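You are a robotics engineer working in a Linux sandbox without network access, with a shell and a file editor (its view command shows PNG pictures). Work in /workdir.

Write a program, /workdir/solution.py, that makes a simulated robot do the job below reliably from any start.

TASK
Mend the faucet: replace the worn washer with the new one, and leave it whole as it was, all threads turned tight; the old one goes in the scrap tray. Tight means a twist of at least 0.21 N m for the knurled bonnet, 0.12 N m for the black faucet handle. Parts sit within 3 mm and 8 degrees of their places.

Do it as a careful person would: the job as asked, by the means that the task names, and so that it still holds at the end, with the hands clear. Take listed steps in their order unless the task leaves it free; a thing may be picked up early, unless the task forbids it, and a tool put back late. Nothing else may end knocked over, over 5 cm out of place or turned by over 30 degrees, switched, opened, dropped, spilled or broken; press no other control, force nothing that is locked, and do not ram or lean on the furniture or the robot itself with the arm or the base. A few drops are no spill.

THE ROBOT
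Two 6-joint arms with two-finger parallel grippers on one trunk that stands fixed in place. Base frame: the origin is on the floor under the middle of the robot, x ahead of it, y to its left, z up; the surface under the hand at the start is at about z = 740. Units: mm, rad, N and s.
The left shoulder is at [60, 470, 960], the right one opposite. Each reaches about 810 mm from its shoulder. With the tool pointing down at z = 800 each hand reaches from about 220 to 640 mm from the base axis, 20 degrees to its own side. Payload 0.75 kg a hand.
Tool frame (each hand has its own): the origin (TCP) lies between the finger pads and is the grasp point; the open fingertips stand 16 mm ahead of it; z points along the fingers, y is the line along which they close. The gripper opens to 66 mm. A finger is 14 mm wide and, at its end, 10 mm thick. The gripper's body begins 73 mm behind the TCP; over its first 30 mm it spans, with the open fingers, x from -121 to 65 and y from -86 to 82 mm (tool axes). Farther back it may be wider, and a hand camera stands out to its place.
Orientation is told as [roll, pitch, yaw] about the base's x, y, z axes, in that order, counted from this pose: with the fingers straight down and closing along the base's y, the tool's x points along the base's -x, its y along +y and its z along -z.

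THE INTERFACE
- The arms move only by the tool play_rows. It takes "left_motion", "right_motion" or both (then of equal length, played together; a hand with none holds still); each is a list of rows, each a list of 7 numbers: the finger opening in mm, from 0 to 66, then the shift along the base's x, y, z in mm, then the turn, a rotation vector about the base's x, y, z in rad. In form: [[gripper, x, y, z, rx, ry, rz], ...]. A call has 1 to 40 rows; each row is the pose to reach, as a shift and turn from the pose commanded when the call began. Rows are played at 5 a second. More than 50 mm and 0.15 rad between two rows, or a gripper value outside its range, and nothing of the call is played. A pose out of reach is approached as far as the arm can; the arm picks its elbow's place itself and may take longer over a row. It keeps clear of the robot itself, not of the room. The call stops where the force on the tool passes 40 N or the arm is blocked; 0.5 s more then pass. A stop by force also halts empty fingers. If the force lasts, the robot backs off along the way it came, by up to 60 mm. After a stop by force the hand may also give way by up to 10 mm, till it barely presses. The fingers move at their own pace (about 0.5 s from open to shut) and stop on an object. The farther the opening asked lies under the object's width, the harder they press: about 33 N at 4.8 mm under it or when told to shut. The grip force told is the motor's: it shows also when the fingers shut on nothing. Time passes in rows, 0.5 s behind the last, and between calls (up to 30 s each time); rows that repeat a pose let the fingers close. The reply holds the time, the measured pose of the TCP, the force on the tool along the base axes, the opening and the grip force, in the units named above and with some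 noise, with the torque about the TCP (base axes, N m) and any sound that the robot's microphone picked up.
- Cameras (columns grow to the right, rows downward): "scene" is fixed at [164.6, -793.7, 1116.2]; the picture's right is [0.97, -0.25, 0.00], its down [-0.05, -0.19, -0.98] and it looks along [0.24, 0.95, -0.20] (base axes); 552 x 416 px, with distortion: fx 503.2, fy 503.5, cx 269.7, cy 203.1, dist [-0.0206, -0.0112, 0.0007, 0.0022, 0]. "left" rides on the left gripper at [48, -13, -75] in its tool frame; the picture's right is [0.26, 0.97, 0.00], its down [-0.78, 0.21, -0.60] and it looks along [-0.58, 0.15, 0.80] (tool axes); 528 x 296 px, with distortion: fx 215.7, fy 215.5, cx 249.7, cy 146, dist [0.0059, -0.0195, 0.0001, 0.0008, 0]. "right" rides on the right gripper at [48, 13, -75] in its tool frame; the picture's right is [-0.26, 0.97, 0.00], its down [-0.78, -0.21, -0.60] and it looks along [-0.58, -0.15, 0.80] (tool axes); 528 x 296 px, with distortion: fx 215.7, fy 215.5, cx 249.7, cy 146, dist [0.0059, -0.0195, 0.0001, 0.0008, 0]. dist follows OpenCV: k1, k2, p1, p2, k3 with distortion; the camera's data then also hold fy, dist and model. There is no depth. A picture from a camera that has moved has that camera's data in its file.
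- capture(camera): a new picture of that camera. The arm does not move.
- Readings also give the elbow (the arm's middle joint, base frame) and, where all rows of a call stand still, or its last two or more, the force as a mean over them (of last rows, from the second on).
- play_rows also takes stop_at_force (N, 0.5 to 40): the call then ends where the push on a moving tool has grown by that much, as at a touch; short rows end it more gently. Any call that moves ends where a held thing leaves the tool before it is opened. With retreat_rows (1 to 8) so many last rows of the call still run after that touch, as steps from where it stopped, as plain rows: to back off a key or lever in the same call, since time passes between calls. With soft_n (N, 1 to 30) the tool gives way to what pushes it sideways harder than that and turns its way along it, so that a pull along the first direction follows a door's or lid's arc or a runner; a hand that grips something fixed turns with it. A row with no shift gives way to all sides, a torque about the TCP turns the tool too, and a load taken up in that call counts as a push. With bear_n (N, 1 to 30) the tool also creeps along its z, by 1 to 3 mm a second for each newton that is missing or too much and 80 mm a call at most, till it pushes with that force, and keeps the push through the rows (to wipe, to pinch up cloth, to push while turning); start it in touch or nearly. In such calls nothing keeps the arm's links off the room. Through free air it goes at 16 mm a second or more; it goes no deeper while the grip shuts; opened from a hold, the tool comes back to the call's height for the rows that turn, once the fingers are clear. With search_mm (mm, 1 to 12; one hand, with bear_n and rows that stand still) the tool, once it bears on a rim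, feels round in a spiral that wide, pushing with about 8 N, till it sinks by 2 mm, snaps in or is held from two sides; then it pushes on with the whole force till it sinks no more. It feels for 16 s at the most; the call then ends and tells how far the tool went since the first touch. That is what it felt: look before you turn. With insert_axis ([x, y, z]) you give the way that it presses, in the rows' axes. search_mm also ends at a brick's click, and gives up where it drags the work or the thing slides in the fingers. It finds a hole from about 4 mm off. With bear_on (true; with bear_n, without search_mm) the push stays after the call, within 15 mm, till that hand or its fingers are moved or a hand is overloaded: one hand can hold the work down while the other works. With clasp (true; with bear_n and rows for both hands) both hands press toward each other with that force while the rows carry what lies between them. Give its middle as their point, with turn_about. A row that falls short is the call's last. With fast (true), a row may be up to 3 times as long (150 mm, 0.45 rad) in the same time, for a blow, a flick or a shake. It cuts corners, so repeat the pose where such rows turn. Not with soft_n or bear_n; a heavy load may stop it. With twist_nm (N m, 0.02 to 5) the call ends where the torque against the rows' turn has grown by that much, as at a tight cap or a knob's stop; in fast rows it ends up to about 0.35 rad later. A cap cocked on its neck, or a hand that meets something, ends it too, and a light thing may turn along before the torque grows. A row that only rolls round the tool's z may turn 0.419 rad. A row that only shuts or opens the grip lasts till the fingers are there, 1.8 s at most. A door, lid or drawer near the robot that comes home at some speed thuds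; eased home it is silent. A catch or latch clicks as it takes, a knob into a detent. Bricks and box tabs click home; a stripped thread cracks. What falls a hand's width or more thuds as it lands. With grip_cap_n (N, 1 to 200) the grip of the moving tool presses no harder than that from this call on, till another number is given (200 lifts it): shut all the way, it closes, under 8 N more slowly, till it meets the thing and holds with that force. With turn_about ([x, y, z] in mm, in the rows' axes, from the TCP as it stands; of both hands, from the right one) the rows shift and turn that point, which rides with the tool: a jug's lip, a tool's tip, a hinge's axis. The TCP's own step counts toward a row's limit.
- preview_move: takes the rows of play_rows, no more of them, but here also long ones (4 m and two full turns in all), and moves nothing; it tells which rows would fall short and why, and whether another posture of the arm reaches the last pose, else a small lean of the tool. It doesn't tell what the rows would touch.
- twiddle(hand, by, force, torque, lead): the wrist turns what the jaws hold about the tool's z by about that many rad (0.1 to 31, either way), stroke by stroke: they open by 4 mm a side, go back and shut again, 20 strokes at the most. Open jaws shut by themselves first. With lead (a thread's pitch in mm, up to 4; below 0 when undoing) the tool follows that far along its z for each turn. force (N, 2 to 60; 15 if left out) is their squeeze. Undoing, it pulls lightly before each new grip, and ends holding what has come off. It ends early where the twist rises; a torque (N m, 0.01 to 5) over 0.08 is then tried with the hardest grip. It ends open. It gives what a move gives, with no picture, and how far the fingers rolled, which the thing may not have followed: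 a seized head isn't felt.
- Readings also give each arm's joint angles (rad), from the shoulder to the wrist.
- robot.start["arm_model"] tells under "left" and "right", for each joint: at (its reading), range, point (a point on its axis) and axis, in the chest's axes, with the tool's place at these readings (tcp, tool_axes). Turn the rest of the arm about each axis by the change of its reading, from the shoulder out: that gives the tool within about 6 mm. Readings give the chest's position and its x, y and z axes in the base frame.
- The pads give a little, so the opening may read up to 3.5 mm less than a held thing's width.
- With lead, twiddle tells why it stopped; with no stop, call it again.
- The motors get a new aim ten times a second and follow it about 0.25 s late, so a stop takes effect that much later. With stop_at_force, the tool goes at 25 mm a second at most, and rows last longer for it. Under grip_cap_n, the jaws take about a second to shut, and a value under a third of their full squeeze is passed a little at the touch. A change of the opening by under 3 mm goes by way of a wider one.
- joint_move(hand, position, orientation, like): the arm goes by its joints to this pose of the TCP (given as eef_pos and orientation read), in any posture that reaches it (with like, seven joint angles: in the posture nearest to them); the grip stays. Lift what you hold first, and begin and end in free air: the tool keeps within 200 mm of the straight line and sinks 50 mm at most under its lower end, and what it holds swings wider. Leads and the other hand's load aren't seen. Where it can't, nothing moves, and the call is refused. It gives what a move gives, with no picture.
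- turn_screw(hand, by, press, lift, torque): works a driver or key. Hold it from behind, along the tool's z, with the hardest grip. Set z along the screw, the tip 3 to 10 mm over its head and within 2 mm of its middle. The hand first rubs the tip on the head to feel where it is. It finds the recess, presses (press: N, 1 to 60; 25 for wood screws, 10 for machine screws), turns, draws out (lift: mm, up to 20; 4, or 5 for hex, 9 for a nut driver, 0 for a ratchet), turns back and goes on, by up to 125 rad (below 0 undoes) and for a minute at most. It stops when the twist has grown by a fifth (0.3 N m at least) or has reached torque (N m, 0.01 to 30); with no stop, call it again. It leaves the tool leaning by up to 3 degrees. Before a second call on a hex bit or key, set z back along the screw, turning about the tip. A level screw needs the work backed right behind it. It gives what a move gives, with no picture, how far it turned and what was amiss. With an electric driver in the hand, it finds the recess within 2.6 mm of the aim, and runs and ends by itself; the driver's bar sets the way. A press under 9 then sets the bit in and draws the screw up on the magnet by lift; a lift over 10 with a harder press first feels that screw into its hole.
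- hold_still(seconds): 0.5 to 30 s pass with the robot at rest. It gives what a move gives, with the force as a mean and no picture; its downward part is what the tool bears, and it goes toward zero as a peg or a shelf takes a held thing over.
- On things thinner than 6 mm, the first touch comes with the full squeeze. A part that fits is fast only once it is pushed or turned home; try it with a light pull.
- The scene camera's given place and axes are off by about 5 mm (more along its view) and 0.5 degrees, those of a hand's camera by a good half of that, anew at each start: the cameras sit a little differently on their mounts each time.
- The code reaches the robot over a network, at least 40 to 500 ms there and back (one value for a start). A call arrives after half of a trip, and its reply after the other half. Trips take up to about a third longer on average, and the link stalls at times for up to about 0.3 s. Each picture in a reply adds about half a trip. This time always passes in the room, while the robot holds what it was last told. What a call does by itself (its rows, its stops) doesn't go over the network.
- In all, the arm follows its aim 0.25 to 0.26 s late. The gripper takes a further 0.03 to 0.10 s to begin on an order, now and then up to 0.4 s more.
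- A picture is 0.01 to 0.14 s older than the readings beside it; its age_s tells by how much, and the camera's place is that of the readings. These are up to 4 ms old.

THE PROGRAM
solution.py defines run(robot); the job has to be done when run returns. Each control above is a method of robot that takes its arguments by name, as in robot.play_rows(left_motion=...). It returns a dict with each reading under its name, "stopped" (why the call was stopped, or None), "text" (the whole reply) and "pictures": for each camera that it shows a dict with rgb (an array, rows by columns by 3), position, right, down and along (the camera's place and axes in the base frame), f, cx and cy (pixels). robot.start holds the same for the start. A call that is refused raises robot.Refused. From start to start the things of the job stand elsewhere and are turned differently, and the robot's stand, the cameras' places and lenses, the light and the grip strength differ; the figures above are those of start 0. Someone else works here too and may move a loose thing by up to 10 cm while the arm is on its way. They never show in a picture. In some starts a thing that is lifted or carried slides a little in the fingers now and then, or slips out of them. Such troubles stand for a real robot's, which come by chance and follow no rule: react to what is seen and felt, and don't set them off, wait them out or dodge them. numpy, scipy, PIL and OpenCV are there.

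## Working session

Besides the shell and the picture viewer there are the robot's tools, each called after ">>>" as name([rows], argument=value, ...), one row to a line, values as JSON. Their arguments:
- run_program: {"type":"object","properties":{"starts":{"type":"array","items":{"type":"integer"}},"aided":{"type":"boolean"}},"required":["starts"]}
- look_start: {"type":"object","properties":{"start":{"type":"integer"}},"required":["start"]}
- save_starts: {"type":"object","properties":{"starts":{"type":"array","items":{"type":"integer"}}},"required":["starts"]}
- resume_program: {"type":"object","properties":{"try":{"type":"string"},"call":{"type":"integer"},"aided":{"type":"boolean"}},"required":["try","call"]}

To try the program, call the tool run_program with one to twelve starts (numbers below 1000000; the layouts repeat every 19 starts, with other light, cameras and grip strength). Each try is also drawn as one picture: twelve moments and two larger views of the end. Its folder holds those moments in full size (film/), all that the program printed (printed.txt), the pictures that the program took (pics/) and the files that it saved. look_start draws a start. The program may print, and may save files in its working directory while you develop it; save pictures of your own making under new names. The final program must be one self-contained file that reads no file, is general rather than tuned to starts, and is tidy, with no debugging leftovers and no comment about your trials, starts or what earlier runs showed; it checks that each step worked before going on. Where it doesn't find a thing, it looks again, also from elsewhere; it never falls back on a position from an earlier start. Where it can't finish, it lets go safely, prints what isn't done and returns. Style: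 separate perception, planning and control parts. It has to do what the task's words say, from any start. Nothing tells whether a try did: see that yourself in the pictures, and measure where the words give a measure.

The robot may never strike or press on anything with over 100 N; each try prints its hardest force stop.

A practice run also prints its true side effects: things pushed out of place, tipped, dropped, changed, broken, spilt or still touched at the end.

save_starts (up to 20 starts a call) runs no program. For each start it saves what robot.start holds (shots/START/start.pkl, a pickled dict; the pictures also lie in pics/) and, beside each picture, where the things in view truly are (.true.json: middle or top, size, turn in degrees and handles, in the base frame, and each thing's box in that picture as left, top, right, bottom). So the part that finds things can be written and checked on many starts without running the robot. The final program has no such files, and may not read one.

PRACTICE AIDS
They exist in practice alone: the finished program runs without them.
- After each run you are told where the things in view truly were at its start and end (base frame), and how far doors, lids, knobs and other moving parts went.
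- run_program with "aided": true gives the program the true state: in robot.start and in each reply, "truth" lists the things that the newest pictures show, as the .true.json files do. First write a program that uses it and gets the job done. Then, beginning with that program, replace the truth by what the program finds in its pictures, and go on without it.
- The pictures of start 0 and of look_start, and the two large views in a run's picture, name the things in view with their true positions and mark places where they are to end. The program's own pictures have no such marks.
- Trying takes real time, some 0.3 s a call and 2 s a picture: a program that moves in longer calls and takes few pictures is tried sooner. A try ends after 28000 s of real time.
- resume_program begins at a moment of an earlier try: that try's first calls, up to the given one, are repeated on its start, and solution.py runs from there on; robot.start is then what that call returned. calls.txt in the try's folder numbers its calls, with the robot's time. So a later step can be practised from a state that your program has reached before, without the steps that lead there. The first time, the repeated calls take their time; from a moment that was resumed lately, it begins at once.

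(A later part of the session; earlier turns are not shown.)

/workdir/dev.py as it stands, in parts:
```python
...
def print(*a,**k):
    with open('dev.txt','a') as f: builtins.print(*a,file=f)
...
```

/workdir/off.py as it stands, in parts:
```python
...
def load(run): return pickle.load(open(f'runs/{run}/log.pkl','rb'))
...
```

```bash
cd /workdir && cat src/70_skills* src/80_job*
```

```text
# =====================================================================================
# Skills
# =====================================================================================

# Views for calibrating a hand: the side from which it looks, its lean and roll, and the least distance.
CALIBRATION_VIEWS = [(0, -0.2, 0, 330), (0, 0, 0, 220), (-0.9, 0.6, 0.2, 170), (-1.6, 0, 0, 200), (-2.3, -0.2, 0, 200),
                     (0, 0.8, -0.3, 170), (0, 0, 0.4, 200), (0.9, 0.3, 0, 180), (1.6, 0, 0, 200), (0, 0.1, 0, 160)]
# Places in the faucet's frame over which the table is searched.
SURVEY_PLACES = [(-60, -130, 0), (-60, 130, 0), (-140, 0, 0), (40, 170, 0), (40, -170, 0), (-170, 180, 0), (-170, -180, 0),
                 (-50, 280, 0), (-50, -260, 0)]
LEAST_TURN = 4 * np.pi  # a thread that is tight sooner than this has jammed
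WOUND = 2.75  # a stroke turns the last joint from this far on one side to as far on the other


class Bench:
    """The two hands at the faucet, and what they can do there."""

    def __init__(self, robot):
        self.robot = robot
        self.hands = [Hand(robot, side) for side in ("left", "right")]
        self.room = self.main = self.active = None
        self.calibrated = []
        self.mounted = []  # the parts that are on the stem
        self.used_places = []
        self.turned = 0.0  # how far the part that was put on last has been screwed down

    # ---- Getting about ----

    def other(self, hand):
        return self.hands[hand is self.hands[0]]

    def travel(self, hand, pose, margin=20.0, without=()):
        goal = hand.arm.angles_for(pose)
        if goal is None:
            raise Trouble(f"the {hand.side} hand does not reach {pose.p.round()}")
        hand.follow(route(hand.arm, hand.angles, goal, self.room.gauge(hand.opening, hand.load, without), margin))

    def park(self, hand):
        self.travel(hand, tool_pose(hand.arm.shoulder * [1, 0.8, 1] + (190, 0, 120)), 30)

    def use(self, hand):
        """Make this the hand that works, with the other one out of its way."""
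        if hand is not self.active:
            self.park(self.other(hand))
            self.active = hand
        if hand not in self.calibrated:
            self.calibrate(hand)

    def shots(self, hand, kind, target, distance, count, **options):
        """Shots of a place, each from another side."""
        clearance = self.room.gauge(hand.opening, hand.load)
        for pose in islice(views(hand.arm, self.room, kind, target, distance, clearance, **options), count):
            self.use(hand)
            self.travel(hand, pose, 25)
            yield hand.look(self.room.bodies(without=[kind]))

    def back_off(self):
        """Get the active hand clear after a trouble, and see where a part that it has lost has gone."""
        hand = self.active
        if hand is None:
            return
        lost = hand.part if hand.has_lost_load else None
        if lost or not hand.load:
            hand.let_go(max(hand.grip, (lost.width if lost else hand.opening) + STEM_SLACK))
        ahead, aside, up = self.room.faucet.pose.into(hand.pose.p)
        if lost:
            self.room.things[lost] = Body(lost.solids, upright(self.room.faucet.pose.out((ahead, aside, lost.foot))))
        if hand is self.main and np.hypot(ahead, aside) < 35:
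            self.leave_stem()
            if lost and self.is_on_stem(lost):
                self.note_mounted(lost)
        elif up < 70:
            hand.glide(hand.pose.shifted((70 - up) * Z), free=False)

    def finish(self):
        """Let go of anything that is held, and take the hand away from the work."""
        if self.active:
            self.lay_aside(self.active)
            self.park(self.active)

    # ---- Getting to know the place ----

    def find_faucet(self):
        """Find the faucet, and make the hand that reaches over it the main one."""
        scenes = (Shot(self.robot.capture(camera="scene")["pictures"]["scene"], []) for _ in range(2))
        faucet = next(filter(None, map(spot_faucet, chain(scenes, (hand.look([]) for hand in self.hands)))), None)
        if faucet is None:
            raise Trouble("the faucet is not to be seen")
        self.room, self.calibrated, self.mounted = Room(faucet), [], []
        self.main = min(self.hands, key=lambda hand: length(hand.arm.shoulder - faucet.pose.p))
        self.use(self.main)

        def stretch(hand):
            return hand.arm.stretch(tool_pose(self.room.on_stem(STEM_TOP + HANDLE.grip), 0))

        if stretch(self.main) > -3:
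            self.use(self.other(self.main))
            self.main = min(self.hands, key=stretch)
        self.room.faucet = Body(STAND, self.room.faucet.pose)
        for part in (WORN_WASHER, BONNET, HANDLE):
            self.note_mounted(part)

    def calibrate(self, hand):
        """Learn the errors of a hand's readings, and the faucet's pose, from views of the faucet."""
        arm, room = hand.arm, self.room
        faucet = Body(room.faucet.solids, room.faucet.pose, (12, 12, 2, 0, 0, 0.02) if self.calibrated else (20, 20, 5, 0, 0, 0.1))
        arm.errors, fit = np.zeros(12), Fit([arm, faucet])
        if not self.calibrated:
            room.faucet = faucet
        hand.set_grip(WIDE_OPEN)
        for side, lean, roll, least in CALIBRATION_VIEWS:
            margin, target = 30 if len(fit.shots) < 4 else 18, faucet.pose.out((20, 0, 100))
            clearance = room.gauge(WIDE_OPEN)
            poses = (viewpoint(arm, target, distance, arm.bearing(target) + side, lean + more, roll)
                     for more in (0, 0.3, 0.6) for distance in range(least, 380, 15))
            pose = next((pose for pose in poses if clearance(pose) > margin and arm.angles_for(pose) is not None), None)
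            if pose:
                self.travel(hand, pose, margin)
                shot = hand.look([faucet, *room.things.values()])
                if not fit.shots:
                    hand.set_grip(18)
                    narrow = hand.look([])
                    hand.set_grip(WIDE_OPEN)
                    place_camera(shot, narrow)
                    fit.add(narrow, narrow.fingers)
                fit.add(shot, shot.fingers)
                fit.add(shot, faucet, brightness)
        fit.refine(fit.shots, (3, 2, 2))
        if len(fit.shots) < 4 or fit.support(faucet) < 0.5:
            raise Trouble(f"the {hand.side} hand's pictures do not fit the faucet")
        if self.calibrated:
            self.reconcile(arm, faucet.pose.p)
        self.calibrated.append(hand)

    def reconcile(self, arm, seen):
        """Find the offsets of both first joints, which neither hand sees alone: both must have the faucet at one place."""
        first, known = self.calibrated[0].arm, self.room.faucet.pose.p
        rates = np.c_[np.cross(first.axes[0], known - first.points[0]), np.cross(seen - arm.points[0], arm.axes[0])]
        offsets = np.linalg.solve(rates[:2], (seen - known)[:2])
        first.errors[0] += offsets[0]
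        arm.errors[0] += offsets[1]
        for body in self.room.bodies():
            body.move(first.swivel(offsets[0]))

    def note_mounted(self, part):
        self.mounted.append(part)
        self.turned = 0.0
        self.room.things[part] = Body(part.solids, self.room.faucet.pose @ part.seated)

    def note(self, shot, kind, middle, radius):
        """Seek a thing in a shot, and keep its place if it is there."""
        if body := spot(shot, kind, self.room.faucet.pose, middle, radius):
            self.room.things[kind] = body
        return body

    def look_closely(self, hand, kind):
        place = self.room.things[kind].pose.p
        return any(self.note(shot, kind, place, 130) for shot in self.shots(hand, kind, place, 260 if kind is TRAY else 190, 2))

    def find(self, kind):
        """Find a thing on the table: where it was last seen, or else anywhere round the faucet."""
        faucet, last = self.room.faucet.pose, self.room.things.get(kind)
        hands = [self.active] + [self.other(self.active)] * (not self.active.load)
        if last and self.look_closely(self.active, kind):
            return
        places = list(faucet.out(SURVEY_PLACES))
        if last:
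            places.sort(key=lambda place: length(place - last.pose.p))
        for hand, place in product(hands, places):
            for shot in self.shots(hand, kind, place, 340, 1):
                if self.note(shot, kind, place, 200) and self.look_closely(hand, kind):
                    return
        self.room.things.pop(kind, None)
        raise Trouble(f"the {kind.name} is not to be found")

    def free_place(self, part, taker):
        """A bare place where the active hand can stand a part for the taker; one that is yet untried comes first."""
        places = list(islice(parking_places(self.active.arm, taker.arm, self.room, part, self.active.load), 6))
        for place in sorted(places, key=lambda place: sum(length(place - used) < 20 for used in self.used_places)):
            shots = self.shots(self.active, None, place, 240, 1)
            if any(is_bare(shot, self.room.faucet.pose, place, 35, 0.3 if self.active.load else 0.7) for shot in shots):
                self.used_places.append(place)
                return place
        raise Trouble(f"there is no free place for the {part.name}")

    # ---- Handling parts on the table ----

    def take(self, hand, part):
        """Count a part that the fingers have shut on as their load."""
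        pose = hand.pose.inverse() @ self.room.things.pop(part).pose
        pose = Pose(pose.p * [1, 0, 1], turn(np.arctan2(pose.R[0, 2], pose.R[2, 2]) * Y))
        hand.part, hand.load = part, Body(part.solids, pose, held=True)

    def check_load(self, hand):
        """See how its load sits in a hand now; gives the shot."""
        shot = hand.look(self.room.bodies())
        shot.bodies.remove(hand.load)
        hand.load = spot_held(shot, hand.part, hand.load.pose) or hand.load
        shot.bodies.append(hand.load)
        return shot

    def pick(self, hand, part):
        """Pick a part up from the table."""
        self.use(hand)
        hand.set_grip(part.width + PICK_SLACK)
        for _ in range(4):
            pose = self.room.things[part].pose
            choice = plan_grasp(hand.arm, self.room, part, pose)[1]
            if choice is None:
                raise Trouble(f"the {part.name} is out of the {hand.side} hand's reach")
            self.travel(hand, hover_pose(part, grasp_pose(part, pose, *choice)))
            body = self.note(hand.look(self.room.bodies(without=[part])), part, pose.p, 45)
            if not body:
                raise Trouble(f"the {part.name} is no longer where it was")
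            if length(body.pose.p - pose.p) < 8:
                break
        grasp = grasp_pose(part, body.pose, *choice)
        hand.settle(grasp.shifted(-8 * grasp.R[:, 2]), 1.2)
        hand.sink(grasp.shifted((self.room.faucet.pose.p[2] + part.foot - body.pose.p[2]) * Z))  # to whatever it stands on
        hand.set_grip(0)
        if abs(hand.opening - part.width) > 4:
            raise Trouble(f"the fingers have missed the {part.name}")
        self.take(hand, part)
        hand.glide(hand.pose.shifted(40 * Z), 8)
        self.check_load(hand)

    def set_down(self, hand, place):
        """Stand the part in a hand on the table."""
        part, yaw = hand.part, plan_setting(hand.arm, self.room, hand.part, hand.load, place)
        if yaw is None:
            raise Trouble(f"the {part.name} cannot be set down there")
        self.travel(hand, holding_pose(hand.load, place + (part.foot + 40) * Z, yaw))
        if not is_bare(self.check_load(hand), self.room.faucet.pose, place, 30, 0):
            raise Trouble(f"the place for the {part.name} is no longer free")
        pose = holding_pose(hand.load, place + part.foot * Z, yaw)
        hand.settle(pose.shifted(10 * Z), 1.5)
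        if hand.sink(pose.shifted(-10 * Z)) > 16:
            raise Trouble(f"the {part.name} does not get down to the table")
        self.room.things[part] = Body(part.solids, upright(np.r_[(hand.pose @ hand.load.pose).p[:2], place[2] + part.foot]))
        hand.let_go(part.width + PICK_SLACK)
        hand.glide(hover_pose(part, hand.pose))

    def lay_aside(self, taker):
        """Stand what the active hand holds, if anything, on the table."""
        if self.active.load:
            self.set_down(self.active, self.free_place(self.active.part, taker))

    def fetch(self, part):
        """Get a part from the table into the main hand; the other hand brings it nearer if need be."""
        main, helper = self.main, self.other(self.main)
        self.find(part)
        costs = [plan_grasp(hand.arm, self.room, part, self.room.things[part].pose)[0] for hand in (main, helper)]
        if costs[0] > max(AWKWARD, costs[1]) and list(islice(parking_places(helper.arm, main.arm, self.room, part), 1)):
            self.pick(helper, part)
            self.lay_aside(main)
            self.use(main)
            self.find(part)
        self.pick(main, part)

    def drop_in_tray(self):
        """Lay the worn washer, which the active hand holds, in the tray."""
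        hand = self.active
        for _ in range(4):
            pose = plan_drop(hand.arm, self.room, hand.load)
            if pose is None:
                raise Trouble("the tray is out of reach")
            self.travel(hand, pose.shifted(50 * Z))
            if is_over_tray(self.check_load(hand), self.room.faucet.pose, pose.out(hand.load.pose.p) - 8 * Z):
                hand.glide(pose.shifted(12 * Z))
                hand.sink(pose)
                hand.let_go(WORN_WASHER.width + STEM_SLACK)
                return hand.glide(pose.shifted(50 * Z))
            self.find(TRAY)
        raise Trouble("the tray does not stay where it is seen")

    def is_scrapped(self):
        """Whether the worn washer is seen in the tray."""
        place = self.room.things[TRAY].pose.p
        return any(self.note(shot, TRAY, place, 130) and holds_scrap(shot, self.room.things[TRAY].pose)
                   for shot in self.shots(self.active, TRAY, place, 230, 2))

    # ---- Handling parts on the faucet; all by the main hand ----

    def enter(self, pose):
        """Bring the hand in over the stem from the side, above a pose."""
        hand = self.main
        gate = gate_pose(hand.arm, self.room, pose, hand.load)
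        hand.settle(beside(hand.arm, gate), 2)
        hand.glide(gate)

    def leave_stem(self):
        """Draw the hand up and away from the stem; an empty one first unwinds its last joint."""
        hand = self.main
        if not hand.load:
            hand.roll(-hand.wound)
        start = hand.pose
        for _ in range(5):
            gate = gate_pose(hand.arm, self.room, start, hand.load)
            if hand.pose.p[2] > gate.p[2] - 2:
                break
            hand.glide(gate.shifted(Z), 6, free=gate.p[2] - hand.pose.p[2] < 8)
            if hand.load:
                self.check_load(hand)
        hand.glide(beside(hand.arm, hand.pose))

    def grip_on_stem(self, part, foot, wound):
        """Wind the open hand's last joint, centre it on the stem, and shut it; whether the part is in it."""
        hand, place = self.main, self.room.on_stem(foot + part.grip)
        if abs(wound - hand.wound) > 0.2:
            hand.settle(tool_pose(place, hand.yaw), 3)
            hand.roll(wound - hand.wound)
        hand.settle(tool_pose(place, hand.yaw))
        hand.set_grip(0)
        return abs(hand.opening - part.width) < 3

    def reach_to_stem(self, part):
        """Bring the open fingers to a part on the stem."""
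        hand, place = self.main, self.room.on_stem(max(part.seat + part.grip, STEM_TOP + 20))
        self.use(hand)
        hand.set_grip(part.width + STEM_SLACK + 6)
        pose = tool_pose(place, hand.arm.bearing(place))
        self.travel(hand, beside(hand.arm, pose))
        self.enter(pose)

    def is_on_stem(self, part):
        """Feel for a part on the stem."""
        self.reach_to_stem(part)
        felt = self.grip_on_stem(part, part.seat + 1, 0)
        self.main.set_grip(part.width + STEM_SLACK)
        self.leave_stem()
        return felt

    def comes_free(self):
        """Try what the fingers hold with a light pull."""
        hand, before = self.main, self.main.pose
        for pull, least in ((8, 1.0), (14, 6.0)):
            hand.glide(before.shifted(pull * Z), 4, free=False)
            if hand.pose.p[2] - before.p[2] < least:
                hand.relax()
                return False
        return True

    def take_off(self, part):
        """Unscrew a part if it has a thread, and lift it off the stem."""
        hand = self.main
        self.reach_to_stem(part)
        for stroke in range(9):
            foot = part.seat + min(part.thread, 0.3 * stroke * part.thread) + (0 if part.thread else (0, 1.5, -1.5)[stroke % 3])
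            if self.grip_on_stem(part, foot, -WOUND if part.thread else 0):
                if part.thread:
                    hand.roll(2 * WOUND, 0.3)
                if self.comes_free():
                    self.room.things[part] = Body(part.solids, upright(hand.pose.p + (part.foot - part.grip) * Z))
                    self.mounted.remove(part)
                    self.take(hand, part)
                    return self.leave_stem()
            hand.set_grip(part.width + STEM_SLACK)
        raise Trouble(f"the {part.name} does not come off")

    def put_on(self):
        """Slip the part in the main hand over the stem, down to its seat or its thread, and let go of it."""
        hand, part = self.main, self.main.part
        rest, yaw = part.seat + part.thread, plan_insertion(hand.arm, self.room, part, hand.load)
        if yaw is None:
            raise Trouble(f"the {part.name} does not reach the stem as it is held")

        def at(foot, offset=(0, 0, 0)):
            pose = holding_pose(hand.load, self.room.on_stem(foot + part.foot) + offset, yaw)
            return within_reach(hand.arm, pose, self.room.on_stem(foot))

        def sink_to(foot, offset):
            return foot + hand.sink(at(foot, offset), 5)

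        self.travel(hand, beside(hand.arm, gate_pose(hand.arm, self.room, at(rest), hand.load)))
        self.check_load(hand)
        self.enter(at(rest))
        start = STEM_TOP - part.hollow + 4
        for offset in chain([(0, 0, 0)] * 2, 1.5 * circle(1.5, 1.2), 3 * circle(3, 1.7)):
            hand.glide(at(start, offset), 6, free=False)
            self.check_load(hand)
            hand.settle(at(start, offset), 0.6)
            height = sink_to(rest - 3, offset)
            for _ in range(3):
                if rest + 4 < height < STEM_TOP - 3:
                    hand.jiggle(at(height - 5, offset))
                    height = sink_to(rest - 3, offset)
            if height < rest + 4:
                hand.let_go(part.width + STEM_SLACK)
                return self.note_mounted(part)
        raise Trouble(f"the {part.name} does not go onto the stem")

    def turn_in(self, part, by, pace, twist):
        """One stroke clockwise, bearing down lightly; whether the twist has ended it."""
        hand, tight = self.main, False
        if self.grip_on_stem(part, part.seat + part.thread / 2, WOUND):
            hand.glide(hand.pose.shifted(-3 * Z), free=False, ease=False)
            wound = hand.wound
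            tight = not hand.roll(-by, pace, twist_nm=twist) and "torque" in str(hand.reply["stopped"])
            self.turned += wound - hand.wound
        hand.anchor()
        hand.set_grip(part.width + STEM_SLACK)
        return tight

    def tighten(self, part):
        """Screw a part down till it seats, then slowly on to its torque; False if it does not get there, or jams early."""
        shares = chain((1.0, 0.85), repeat(0.75))  # a grip that slips is asked for less, but well over what counts as tight
        for _ in range(9):
            if self.turn_in(part, 2 * WOUND, 0.14, 0.08) and self.turn_in(part, 1.15, 0.03, next(shares) * part.twist):
                return self.turned > LEAST_TURN
        return False

    def is_seated(self, part):
        target = self.room.faucet.pose.out((-20, 0, part.seat))
        for shot in self.shots(self.main, part, target, 160, 3, leans=(0.7, 0.5, 0.3)):
            height = height_over_seat(shot, part, self.room.faucet.pose)
            if height is not None and abs(height) < 2.5:
                return True
        return False



# =====================================================================================
# The job
# =====================================================================================
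# Each step goes on from what is already done, so that it can be tried again after a trouble.

ATTEMPTS = 6


def remove(bench, part):
    """Take a part off the faucet, and stand it on the table."""
    if part in bench.mounted:
        bench.use(bench.main)
        place = bench.free_place(part, bench.main)
        bench.take_off(part)
        bench.set_down(bench.main, place)
    bench.lay_aside(bench.main)


def scrap(bench, washer):
    """Get the worn washer into the tray, from the stem or from wherever it has fallen."""
    if washer in bench.mounted:
        bench.find(TRAY)
        bench.take_off(washer)
    elif not bench.active.load:
        if bench.is_scrapped():
            return
        bench.fetch(washer)
    bench.drop_in_tray()
    if not bench.is_scrapped():
        raise Trouble(f"the {washer.name} is not seen in the tray")


def install(bench, part):
    """Put a part on the faucet and, if it has a thread, turn it tight; take it off again if it does not sit right."""
    if part in bench.mounted:
        bench.reach_to_stem(part)
    else:
        bench.lay_aside(bench.main)
        bench.fetch(part)
        bench.put_on()
    tight = not part.thread or bench.tighten(part)
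    bench.leave_stem()
    if not (tight and bench.is_seated(part)):
        if bench.is_on_stem(part):
            bench.take_off(part)
        else:
            bench.mounted.remove(part)
        raise Trouble(f"the {part.name} does not sit right")


STEPS = [
    ("finding the faucet", Bench.find_faucet),
    ("finding the scrap tray", Bench.find, TRAY),
    ("finding the new washer", Bench.find, NEW_WASHER),
    ("taking the handle off", remove, HANDLE),
    ("taking the bonnet off", remove, BONNET),
    ("putting the worn washer in the tray", scrap, WORN_WASHER),
    ("putting the new washer in", install, NEW_WASHER),
    ("screwing the bonnet on tight", install, BONNET),
    ("screwing the handle on tight", install, HANDLE),
]


def persist(bench, step, *things):
    """Try a step till it has worked; whether it has."""
    for _ in range(ATTEMPTS):
        try:
            step(bench, *things)
            return True
        except (Trouble, bench.robot.Refused) as trouble:
            print(f"Trouble: {trouble}.")
            with suppress(Trouble, bench.robot.Refused):
                bench.back_off()
    return False


def run(robot):
    bench, steps = Bench(robot), list(STEPS)
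    while steps and persist(bench, *steps[0][1:]):
        steps.pop(0)
    persist(bench, Bench.finish)
    print("Not done: " + "; ".join(step[0] for step in steps) + "." if steps else "The faucet is mended.")
```

```bash
cd /workdir && cat dev.py x6.py x8.py build.py ed.py; cat off.py ev.py f.sh lc.py pv.py
```

```text
import pickle, time, os, sys, traceback
np.set_printoptions(linewidth=200,suppress=True,precision=2)
class Log:
    def __init__(s,robot,base=0):
        s.r=robot; s.log=[]; s.start=robot.start; s.Refused=robot.Refused; s.n=base; s.truth={}; s.add('start',{},robot.start)
    def add(s,name,kw,rep):
        d={k:v for k,v in rep.items() if k!='pictures'}
        d['pictures']={c:dict(p) for c,p in rep.get('pictures',{}).items()}
        tr=rep.get('truth') or []
        for t in (tr['things'] if isinstance(tr,dict) else tr): s.truth[t['name']]=t
        d['n']=s.n
        s.log.append((name,kw,d))
    def __getattr__(s,name):
        def f(**kw):
            s.n+=1
            rep=getattr(s.r,name)(**kw); s.add(name,kw,rep)
            if name not in('play_rows','capture','joint_move') or rep.get('stopped'): print('--',s.n,name,{k:v for k,v in kw.items() if 'motion' not in k},'stopped=',rep.get('stopped'),'|',said(rep))
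            elif said(rep) and name=='play_rows': print('--',s.n,said(rep))
            return rep
        return f
    def save(s): pickle.dump(s.log,open('log.pkl','wb'))
def said(rep):
    return ' / '.join(l for l in rep.get('text','').split('\n') if l.strip() and not l.startswith(('left_','right_','chest','time_s','left joints','right joints')))[:600]
class Pk(pickle.Pickler):
    def persistent_id(s,o):
        if isinstance(o,Log): return 'robot'
        if isinstance(o,Kind): return 'cls:'+next(k for k,v in globals().items() if v is o)
        if isinstance(o,type) and globals().get(o.__name__) is o and o.__module__==Pose.__module__: return 'cls:'+o.__name__
class Un(pickle.Unpickler):
    robot=None
    def persistent_load(s,p): return s.robot if p=='robot' else globals()[p[4:]]
def dumps(o,name):
    import copyreg
    class P(Pk):
        def reducer_override(s,o):
            if not isinstance(o,(type,Log)) and type(o).__module__==Pose.__module__ and hasattr(o,'__dict__') and type(o).__name__ in globals():
                return copyreg._reconstructor,(type(o),object,None),o.__dict__
            return NotImplemented
    P(open(name,'wb')).dump(o)
def loads(name,robot=None):
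    u=Un(open(name,'rb')); u.robot=robot; return u.load()
def state(h,label=''):
    P=h.pose; r=h.reply; s=h.side
    print(label,'#',h.robot.n,'p',P.p,'tilt',np.degrees(P.R[:2,2]),'yaw %.0f'%np.degrees(Pose(R=P.R@TOOL_DOWN).yaw),'w',h.opening,h.squeeze,'F',r[s+'_wrist_force'],r[s+'_torque'],'c',h.bands.centre*1e3,'b',h.bands.band*1e3)
import builtins
def print(*a,**k):
    with open('dev.txt','a') as f: builtins.print(*a,file=f)
def oops(): print(traceback.format_exc()); builtins.print(traceback.format_exc().splitlines()[-1])
def ck(b,name):
    n=b.robot.n; print('CK',name,n)
    dumps(b,'ck_%s.pkl'%name.replace(' ','_'))
DEPTH=[0]
def brief(v):
    if isinstance(v,Kind): return v.name
    if isinstance(v,Hand): return v.side
    if isinstance(v,Body): return ('held' if v.held else 'body')+brief(v.pose)
    if isinstance(v,Pose): return '<%s t%s>'%(v.p.round(1),np.degrees(v.R[:2,2]).round(1))
    if isinstance(v,(float,np.floating)): return '%.2f'%v
    if isinstance(v,(tuple,list)): return '('+','.join(map(brief,v))+')'
    if isinstance(v,(Shot,Arm,Room,Bench)): return ''
    return str(v)
ROBOT=[None]
def traced(f,extra=None,enter=True):
    def g(*a,**k):
        if isinstance(a[0],Bench): ROBOT[0]=a[0].robot
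        n=lambda:getattr(ROBOT[0],'n',0)
        head='%s(%s)'%(f.__name__,' '.join(filter(None,map(brief,a))))
        if enter: print(' '*DEPTH[0]+'#%d'%n(),head)
        DEPTH[0]+=1
        try: v=f(*a,**k)
        except Trouble as e: print(' '*DEPTH[0]+'#%d !!'%n(),f.__name__,e); raise
        finally: DEPTH[0]-=1
        x=extra(v,*a) if extra else ''
        if not enter or v is not None or x: print(' '*DEPTH[0]+'#%d'%n(),head if not enter else ' '+f.__name__,'->',brief(v),x)
        return v
    return g
def hs(h): return 'at%s w%.1f f%.0f F%s'%(brief(h.pose),h.opening,h.squeeze,h.reply[h.side+'_wrist_force'])
LAST={}
_search=search
def search(*a):
    v=_search(*a); LAST['s']=v[0][0] if v else 0; return v
_support=Fit.support
def _sup(s,b):
    LAST['u']=_support(s,b); return LAST['u']
Fit.support=_sup
for n in 'find_faucet find free_place pick set_down fetch drop_in_tray take_off put_on tighten is_seated leave_stem is_scrapped'.split(): setattr(Bench,n,traced(getattr(Bench,n)))
Bench.calibrate=traced(Bench.calibrate,lambda v,b,h:'%s %s %s sup %.2f'%(b.room.faucet.pose.p,np.degrees(h.arm.errors[:6]),h.arm.errors[6:9],LAST['u']))
Bench.grip_on_stem=traced(Bench.grip_on_stem,lambda v,b,*a:hs(b.main),False)
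Bench.comes_free=traced(Bench.comes_free,lambda v,b,*a:hs(b.main),False)
Hand.sink=traced(Hand.sink,lambda v,h,*a:hs(h),False)
Hand.jiggle=traced(Hand.jiggle,lambda v,h,*a:hs(h),False)
_settle=Hand.settle
def settle(h,pose,*a):
    M=[]; om=h.miss
    def miss(p): M.append(om(p)); return M[-1]
    h.miss=miss
    try: _settle(h,pose,*a)
    finally:
        del h.miss
        if len(M)>5: print(' '*DEPTH[0]+'#%d settle'%h.robot.n,np.array(M).round(1),'stretch %.0f'%h.arm.stretch(pose))
Hand.settle=settle
Bench.reconcile=traced(Bench.reconcile,lambda v,b,*a:str(b.room.faucet.pose.p),False)
is_over_tray=traced(is_over_tray,None,False)
_roll=Hand.roll
def roll(h,by,pace=.4,**o):
    w=h.wound; z=h.pose.p[2]; v=_roll(h,by,pace,**o)
    if h.grip==0: print(' '*DEPTH[0]+'#%d roll %.2f went %.2f dz %.1f twist %.2f'%(h.robot.n,by,h.wound-w,h.pose.p[2]-z,h.twist),h.reply['stopped'] or '')
    else: LAST['free']=h.twist
    return v
Hand.roll=roll
spot=traced(spot,lambda v,*a:'score %.2f'%LAST['s'],False)
spot_held=traced(spot_held,lambda v,*a:'sup %.2f'%LAST['u'],False)
height_over_seat=traced(height_over_seat,lambda v,*a:'sup %.2f'%LAST['u'],False)
is_bare=traced(is_bare,None,False); _gp=grasp_pose; plan_drop=traced(plan_drop,None,False); plan_insertion=traced(plan_insertion,None,False)
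_run=run; _persist=persist; BENCH=[None]
def persist(b,step,*things):
    BENCH[0]=b; v=_persist(b,step,*things); ck(b,step.__name__+''.join('_'+t.name for t in things)); return v
for n in 'back_off is_on_stem lay_aside'.split(): setattr(Bench,n,traced(getattr(Bench,n)))
_hp=hover_pose
def hover_pose(part,g):
    if sys._getframe(1).f_code.co_name=='pick': print(' '*DEPTH[0]+'#%d grasp lean %.2f'%(ROBOT[0].n,np.pi-g.tilt))
    return _hp(part,g)
def run(robot):
    r=Log(robot)
    try: _run(r)
    except Exception: oops()
    r.save(); ck(BENCH[0],'end')
    builtins.print(' | '.join(l.strip() for l in open('dev.txt') if l.startswith(('Trouble','Not done','The faucet')))[:500])
_run=run; _persist=persist; BENCH=[None]
def persist(b,step,*things):
    BENCH[0]=b; v=_persist(b,step,*things); ck(b,step.__name__+''.join('_'+t.name for t in things)); return v
for n in 'back_off is_on_stem lay_aside'.split(): setattr(Bench,n,traced(getattr(Bench,n)))
_hp=hover_pose
def hover_pose(part,g):
    if sys._getframe(1).f_code.co_name=='pick': print(' '*DEPTH[0]+'#%d grasp lean %.2f'%(ROBOT[0].n,np.pi-g.tilt))
    return _hp(part,g)
def run(robot):
    r=Log(robot)
    try: _run(r)
    except Exception: oops()
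    r.save(); ck(BENCH[0],'end')
    builtins.print(' | '.join(l.strip() for l in open('dev.txt') if l.startswith(('Trouble','Not done','The faucet')))[:500])
DRILL=[0]
def drill(bench):
    rng=np.random.default_rng(DRILL[0]+bench.robot.n)
    while DRILL[0]<5:
        if WORN_WASHER in bench.mounted: bench.take_off(WORN_WASHER)
        elif not bench.active.load: return
        DRILL[0]+=1; F=bench.room.faucet; e=F.errors.copy(); a=rng.uniform(0,7); off=np.array([np.cos(a),np.sin(a)])*(0,.8,1.3)[DRILL[0]%3]
        print('#%d DRILL'%bench.robot.n,off); F.errors[:2]+=off
        try: bench.put_on()
        finally: F.errors=e
        bench.leave_stem()
STEPS.insert(5,('drill',drill))
import sys,glob
src=''.join(open(f).read() for f in sorted(glob.glob('/workdir/src/*.py')))
open('/workdir/lib.py','w').write(src)
for extra in sys.argv[1:]: src+='\n\n'+open(extra).read()
open('/workdir/solution.py','w').write(src)
def edit(p,*pairs):
    s=open(p).read()
    for a,b in pairs:
        if isinstance(a,tuple):
            i=s.index(a[0]); j=s.index(a[1],i) if a[1] else len(s); s=s[:i]+b+s[j:]
        else:
            assert a in s,(p,a); s=s.replace(a,b)
    open(p,'w').write(s)
import pickle, json, numpy as np, cv2, time, os
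from PIL import Image
import lib
from lib import *
np.set_printoptions(linewidth=200,suppress=True,precision=2)
def rd_pose(d,h):
    r,p,y=d[h+'_orientation']; return Pose(d[h+'_eef_pos'],turn(y*Z)@turn(p*Y)@turn(r*X)@TOOL_DOWN)
def mk_arm(s,h): return Arm(s['arm_model'][h],Pose(s['chest position'],np.array(s['chest axes']).T),picture_pose(s['pictures'][h]))
def load(run): return pickle.load(open(f'runs/{run}/log.pkl','rb'))
def shots_of(log,h,arm,bodies=()):
    out=[];last=None
    for i,(n,kw,d) in enumerate(log):
        if 'left_eef_pos' in d: last=d
        if h in d['pictures']:
            q=arm.solve(rd_pose(last,h),np.array(last[h+'_joint angles'])[Arm.JOINTS])
            s=Shot(d['pictures'][h],bodies,arm,q,last[h+'_gripper_width']); s.i=i; s.truth={t['name']:t for t in d.get('truth') or []}; s.opening=last[h+'_gripper_width']; s.pic=d['pictures'][h]; out.append(s)
    return out
def draw(shot,bodies=None,sc=2,crop=None,label=None,gamma=.7):
    im=cv2.resize((255*shot.rgb**gamma).astype(np.uint8),None,fx=sc,fy=sc,interpolation=cv2.INTER_CUBIC)
    for b in (shot.bodies if bodies is None else bodies):
        if not any(s.look is not None for s in b.solids): continue
        P,n,l=shot.outline(b); u=shot.pixels(shot.relation(b).out(P))
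        for p in u[shot.inside(u)]: cv2.circle(im,tuple(int(x) for x in ((p+.5)*sc-.5).round()),1,(0,255,0),-1)
    if crop: im=np.ascontiguousarray(im[crop[1]*sc:crop[3]*sc,crop[0]*sc:crop[2]*sc])
    cv2.putText(im,str(label if label is not None else getattr(shot,'i','')),(3,14),0,.5,(255,255,0))
    return im
def sheet(ims,cols=3,out='v/m.png'):
    h=max(i.shape[0] for i in ims); w=max(i.shape[1] for i in ims); W=np.zeros((h*((len(ims)+cols-1)//cols),w*cols,3),np.uint8)
    for k,i in enumerate(ims): W[h*(k//cols):h*(k//cols)+i.shape[0],w*(k%cols):w*(k%cols)+i.shape[1]]=i
    Image.fromarray(W).save(out)
from off import *
from dev_load import loads
NAMES={'handle':'black faucet handle','bonnet':'knurled bonnet','new washer':'new washer','worn washer':'worn washer','scrap tray':'scrap tray'}
def run_shots(run):
    """all hand shots of a run with calibrated arms, truth at the time"""
    log=load(run); b=loads(f'runs/{run}/ck_end.pkl'); out=[]; tr={}; last=None; first={}
    for n,kw,d in log:
        if 'left_eef_pos' in d: last=d
        now={t['name']:t for t in d.get('truth') or []}
        tr={**tr,**now}
        for k,t in now.items(): first.setdefault(k,t)
        for h in b.hands:
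            if h.side in d['pictures'] and n=='capture' and h in b.calibrated:
                q=h.arm.solve(rd_pose(last,h.side),np.array(last[h.side+'_joint angles'])[Arm.JOINTS])
                s=Shot(d['pictures'][h.side],[],h.arm,q,last[h.side+'_gripper_width']); s.i=d['n']; s.truth=tr; s.now=now; s.squeeze=last[h.side+'_finger_force']; s.run=run; out.append(s)
    F=b.room.faucet.pose; off=F.p-np.r_[first['knurled bonnet']['centre'][:2],740]
    return b,out,off
#!/bin/sh
# f.sh RUN from to [width]: compact log
./lg.sh $1 $2 $3 400 | grep -v "stops so far\|plan_grasp.*inf" | sed -E 's/<\[[-0-9. ]+\] t\[-?0\. -?0\.\]> \[/[/; s/ t\[-?0\. -?0\. ?\]//g; s/: the torque grew.*//; s/\| stopped in.*//' | cut -c1-${4:-150}
import sys; from off import *
log=load(sys.argv[1]); a,b=int(sys.argv[2]),int(sys.argv[3]); h=sys.argv[4] if len(sys.argv)>4 else 'right'
for n,kw,d in log:
    if a<=d['n']<=b and h+'_eef_pos' in d:
        m=kw.get(h+'_motion'); s=''
        if m: s='%d rows last %s'%(len(m),np.array(m[-1]))
        elif n=='joint_move': s=str(np.array(kw['position']))
        print(d['n'],n[:5],s,'|',np.array(d[h+'_eef_pos']),np.array(d[h+'_orientation']),'w',d[h+'_gripper_width'],'F',np.array(d[h+'_wrist_force']),'tz %.2f'%d[h+'_torque'][2],(d.get('stopped') or '')[:40])
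import sys; from off import *
# pv.py RUN cols scale x0,y0,x1,y1 n n n ...
log=load(sys.argv[1]); cols=int(sys.argv[2]); sc=float(sys.argv[3]); c=eval(sys.argv[4]); ims=[]
for n in map(int,sys.argv[5:]):
    for name,kw,d in log:
        if d['n']==n and d['pictures']:
            p=list(d['pictures'].values())[0]; im=(255*(p['rgb']/255.)**.75).astype(np.uint8)[c[1]:c[3],c[0]:c[2]]
            im=cv2.resize(im,None,fx=sc,fy=sc,interpolation=cv2.INTER_CUBIC); cv2.putText(im,str(n),(3,14),0,.5,(255,255,0)); ims.append(im)
sheet(ims,cols)
```

```bash
cd /workdir && ls runs | tail -30; df -h /workdir | tail -1; du -sh runs; cat t42.py t14.py
```

```text
014_start2
014_start5
014_start7
015_start5
015_start6
016_start0
016_start1
016_start10
016_start12
016_start13
016_start15
016_start16
016_start3
016_start4
016_start6
016_start8
016_start9
017_start0
018_start19
018_start20
018_start21
018_start22
018_start24
018_start25
018_start27
018_start28
018_start31
018_start32
018_start35
018_start36
/dev/vda        252G  3.7G   78G   5% /
2.0G	runs
from ds import *
import sys
run=sys.argv[1]; key=sys.argv[2]
b,S,off=run_shots(run)
for s in S:
    if s.i in map(int,sys.argv[3:]):
        t=s.now.get(NAMES[key]); P=s.arm.true_pose(s.angles)
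        print(s.i,'tool',P.p,np.degrees(P.R[:2,2]),'w',s.opening,t and {k:v for k,v in t.items() if k not in('box','name')}, t and P.into(np.array(t['centre'])+off))
from lay import *
import sys
L=layouts(); rng=np.random.default_rng(int(sys.argv[1])); amp=float(sys.argv[2])
I=lambda p:None if p is None else tuple(int(x) for x in p[:2])
for st in (list(map(int,sys.argv[3:])) or range(19)):
    s0=pickle.load(open(f'shots/{st}/start.pkl','rb')); tr=L[st]
    arms={h:mk_arm(s0,h) for h in('left','right')}
    F=np.r_[tr['knurled bonnet']['centre'][:2],740]; main=min(arms,key=lambda h:length(arms[h].shoulder-F)); A=arms[main]; H=arms['left' if main=='right' else 'right']; t0=time.time()
    M=A.swivel(amp*rng.normal()*.015).shifted(amp*rng.normal()*3*A.inward(F))
    room=Room(Body(STAND,M@upright(F))); F=room.faucet.pose.p
    room.things[TRAY]=Body(TRAY.solids,M@upright(np.r_[tr['scrap tray']['centre'][:2],740],np.radians(tr['scrap tray']['yaw'])))
    room.things[NEW_WASHER]=Body(NEW_WASHER.solids,M@upright(tr['new washer']['centre']))
    out=[]
    for part in (HANDLE,BONNET):
        ps=list(islice(parking_places(A,A,room,part),6)); p=ps[0]; out.append('%s x%d'%(I(p),len(ps)))
        room.things[part]=Body(part.solids,upright(p+part.foot*Z))
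    load=Body(WORN_WASHER.solids,Pose((0,0,13),TOOL_DOWN),held=True); D=plan_drop(A,room,load)
    W=room.things[NEW_WASHER].pose; g=[plan_grasp(a,room,NEW_WASHER,W) for a in (A,H)]
    gs=' '.join('%.2f'%c+('(%.1f,%.1f)'%(ch[0]-a.bearing(W.p),ch[1]) if ch else '') for (c,ch),a in zip(g,(A,H)))
    rel=''
    if g[0][0]>max(AWKWARD,g[1][0]): ps=list(islice(parking_places(H,A,room,NEW_WASHER),6)); rel='RELAY %s x%d'%(I(ps[0]) if ps else 'NONE',len(ps))
    ins=[plan_insertion(A,room,p,Body(p.solids,Pose((0,0,p.grip-p.foot),turn(t*Y)@TOOL_DOWN),held=True)) for p,t in ((HANDLE,0),(HANDLE,.1),(HANDLE,-.1),(NEW_WASHER,.5),(NEW_WASHER,-.3))]
    room.things.pop(NEW_WASHER)
    print(st,I(F),*out,'drop',None if D is None else '%s%.1f'%(room.things[TRAY].pose.into(D.out((0,0,13))).round().astype(int).tolist(),np.pi-D.tilt),'|',gs,rel,'|',*['%.2f'%plan_grasp(A,room,p,room.things[p].pose)[0] for p in(HANDLE,BONNET)],'ins',*['-' if y is None else '%.1f'%(y-A.bearing(F)) for y in ins],'%.0fs'%(time.time()-t0))
```

```bash
cd /workdir && cat > t50.py <<'E'
from off import *
log=load('018_start20')
for n,kw,d in log:
    if d['n'] in (0,399,402,1071):
        for t in d.get('truth') or []:
            if 'bonnet' in t['name'] or 'handle' in t['name']: print(d['n'],t)
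E
python t50.py; python pv.py 018_start20 2 1.6 0,0,528,296 399 402 1071 1074; cat t38.py ds.py lay.py
```

```text
0 {'name': 'knurled bonnet', 'centre': [400.0, 40.0, 854.0], 'size': [30.0, 30.0, 20.0], 'yaw': -90.0, 'tilt': 0, 'foot_top_z': [844.0, 864.0]}
0 {'name': 'black faucet handle', 'centre': [400.0, 40.0, 917.0], 'size': [28.0, 28.0, 74.0], 'yaw': -90.0, 'tilt': 0, 'foot_top_z': [880.0, 954.0]}
399 {'name': 'knurled bonnet', 'centre': [414.0, 195.0, 750.0], 'size': [30.0, 30.0, 20.0], 'yaw': 7.0, 'tilt': 180, 'foot_top_z': [740.0, 760.0]}
399 {'name': 'black faucet handle', 'centre': [268.0, 260.0, 777.0], 'size': [28.0, 28.0, 74.0], 'yaw': -18.0, 'tilt': 0, 'foot_top_z': [740.0, 814.0]}
402 {'name': 'knurled bonnet', 'centre': [414.0, 195.0, 750.0], 'size': [30.0, 30.0, 20.0], 'yaw': 7.0, 'tilt': 180, 'foot_top_z': [740.0, 760.0]}
402 {'name': 'black faucet handle', 'centre': [268.0, 260.0, 777.0], 'size': [28.0, 28.0, 74.0], 'yaw': -18.0, 'tilt': 0, 'foot_top_z': [740.0, 814.0]}
from ds import *
import sys
# detector statistics: true detections and false ones
kinds={'b':BONNET,'n':NEW_WASHER,'h':HANDLE,'w':WORN_WASHER}; ks=[kinds[c] for c in sys.argv[1]]
LAST={}
import lib
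res={k:dict(hit=0,miss=[],false=[],neg=0,err=[]) for k in ks}
for s,F,B in cases((R14+R16)[int(sys.argv[2])::2],20):
  for k in ks:
    if s.squeeze>20 and s.i%3: continue
    r=res[k]; there=on_table(k,B)
    s.bodies=[F,s.fingers]+[v for kk,v in B.items() if kk is not k or not there]
    cam=s.camera; d=cam.R@np.array([0,-.2,1]); mid=cam.p+d*min(300,(cam.p[2]-F.pose.p[2])/max(.3,-d[2])); D=length(cam.p-mid)
    T=B[k].pose.p if there else None
    vis=there and s.visible(B[k].pose.out(k.patch))[1].mean()>.9 and length(cam.p-T)<400
    if vis:
        b=spot(s,k,F.pose,T+(7,-9,0),60)
        if b is None or length((b.pose.p-T)[:2])>25: r['miss'].append((s.run[2]+s.run[9:],s.i,int(length(cam.p-T))))
        else:
            r['hit']+=1
            if length(cam.p-T)<215: r['err'].append(b.pose.p[2]-T[2])
    elif s.i%4==0 and D>200:
        r['neg']+=1; b=spot(s,k,F.pose,mid,200)
        if b is not None and (T is None or length((b.pose.p-T)[:2])>25): r['false'].append((s.run[2]+s.run[9:],s.i,F.pose.into(b.pose.p).round().astype(int).tolist()))
for k,r in res.items(): print(k.name,'hit',r['hit'],'miss',r['miss'],'| neg',r['neg'],'false',r['false'],'dz',np.percentile(r['err'],[0,5,50,95,100]))
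from ev import *
def truth_body(k,t,off):
    c=np.array(t['centre'])+off
    if k is TRAY: return Body(k.solids,upright(c-11*Z,np.radians(t['yaw'])))
    return Body(k.solids,upright(c+(31*Z if k is HANDLE else 0)))
KINDS=(TRAY,HANDLE,BONNET,NEW_WASHER,WORN_WASHER)
def cases(runs,first=0):
    """(shot, faucet body, {kind: body}) with truth bodies"""
    for run in runs:
        b,S,off=run_shots(run); F=b.room.faucet
        for s in S:
            if s.i<first: continue
            P=s.arm.true_pose(s.angles)
            B={k:truth_body(k,s.truth[NAMES[k.name]],off) for k in KINDS if NAMES[k.name] in s.truth}
            for k,body in B.items():
                if k is not TRAY and s.squeeze>20 and length(body.pose.p-P.p)<45: B[k]=Body(k.solids,P.inverse()@body.pose,held=True)
            s.main=s.arm is b.main.arm
            yield s,F,B
def on_table(k,B): return k in B and not B[k].held and B[k].pose.p[2]<(770 if k is not HANDLE else 815)
R16=['016_start%d'%k for k in (0,1,3,4,6,9,10,12,13,15,16)]; R14=['014_start%d'%k for k in (0,2,5,7,11,14)]
def crop(s,p,r=32,sc=2):
    u=np.clip(s.pixels(s.camera.into(p)),0,s.size).round().astype(int); im=np.pad((255*s.rgb**.8).astype(np.uint8),((r,r),(r,r),(0,0)))
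    c=cv2.resize(im[u[1]:u[1]+2*r,u[0]:u[0]+2*r],None,fx=sc,fy=sc,interpolation=cv2.INTER_CUBIC); cv2.putText(c,'%s/%d'%(s.run[2]+s.run[9:],s.i),(1,10),0,.35,(255,255,0)); return c
from off import *
import glob
def layouts():
    if os.path.exists('v/layouts.pkl'): return pickle.load(open('v/layouts.pkl','rb'))
    L={}
    for st in range(19):
        tr={}
        for f in glob.glob(f'shots/{st}/pics/*.true.json'):
            for t in json.load(open(f))['things']: tr[t['name']]=t
        for run in sorted(glob.glob(f'runs/01[1246]_start{st}')):
            for n,kw,d in load(run[5:])[:40]:
                for t in d.get('truth') or []: tr.setdefault(t['name'],t)
        L[st]=tr
    pickle.dump(L,open('v/layouts.pkl','wb')); return L
if __name__=='__main__':
    ims=[]
    for st,tr in layouts().items():
        im=np.full((230,340,3),255,np.uint8); s=.42
        P=lambda p:(int(170-p[1]*s),int(230-(p[0]-150)*s))
        for y,c in ((470,(0,0,255)),(-470,(0,150,0))):
            for r in (590,): cv2.circle(im,P((60,y)),int(r*s),c,1)
        F=np.array(tr['knurled bonnet']['centre'][:2])
        cv2.line(im,P((F[0]-230,-400)),P((F[0]-230,400)),(150,150,150))
        cv2.rectangle(im,P(F+(0,-50)),P(F+(100,50)),(0,0,0),1); cv2.line(im,P(F),P(F-(47,0)),(0,0,0),4)
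        for k,t in tr.items():
            if k in('knurled bonnet','black faucet handle','scrap','leaflet') or 'size' not in t: continue
            c=np.array(t.get('centre') or t['top'])[:2]; a=np.radians(t.get('yaw',0)); R=turn(a*Z)[:2,:2]; h=np.array(t['size'][:2])/2
            if h.max()>100: continue
            col={'scrap tray':(255,0,0),'new washer':(0,0,255),'washer block':(200,120,0)}.get(k,(130,130,130))
            cv2.polylines(im,[np.array([P(c+R@(h*q)) for q in((1,1),(1,-1),(-1,-1),(-1,1))])],True,col,2 if k=='new washer' else 1)
        cv2.putText(im,'%d (%d,%d)'%(st,*F),(3,14),0,.5,(0,0,0)); cv2.rectangle(im,(0,0),(339,229),(0,0,0)); ims.append(im)
    sheet(ims,4)
```

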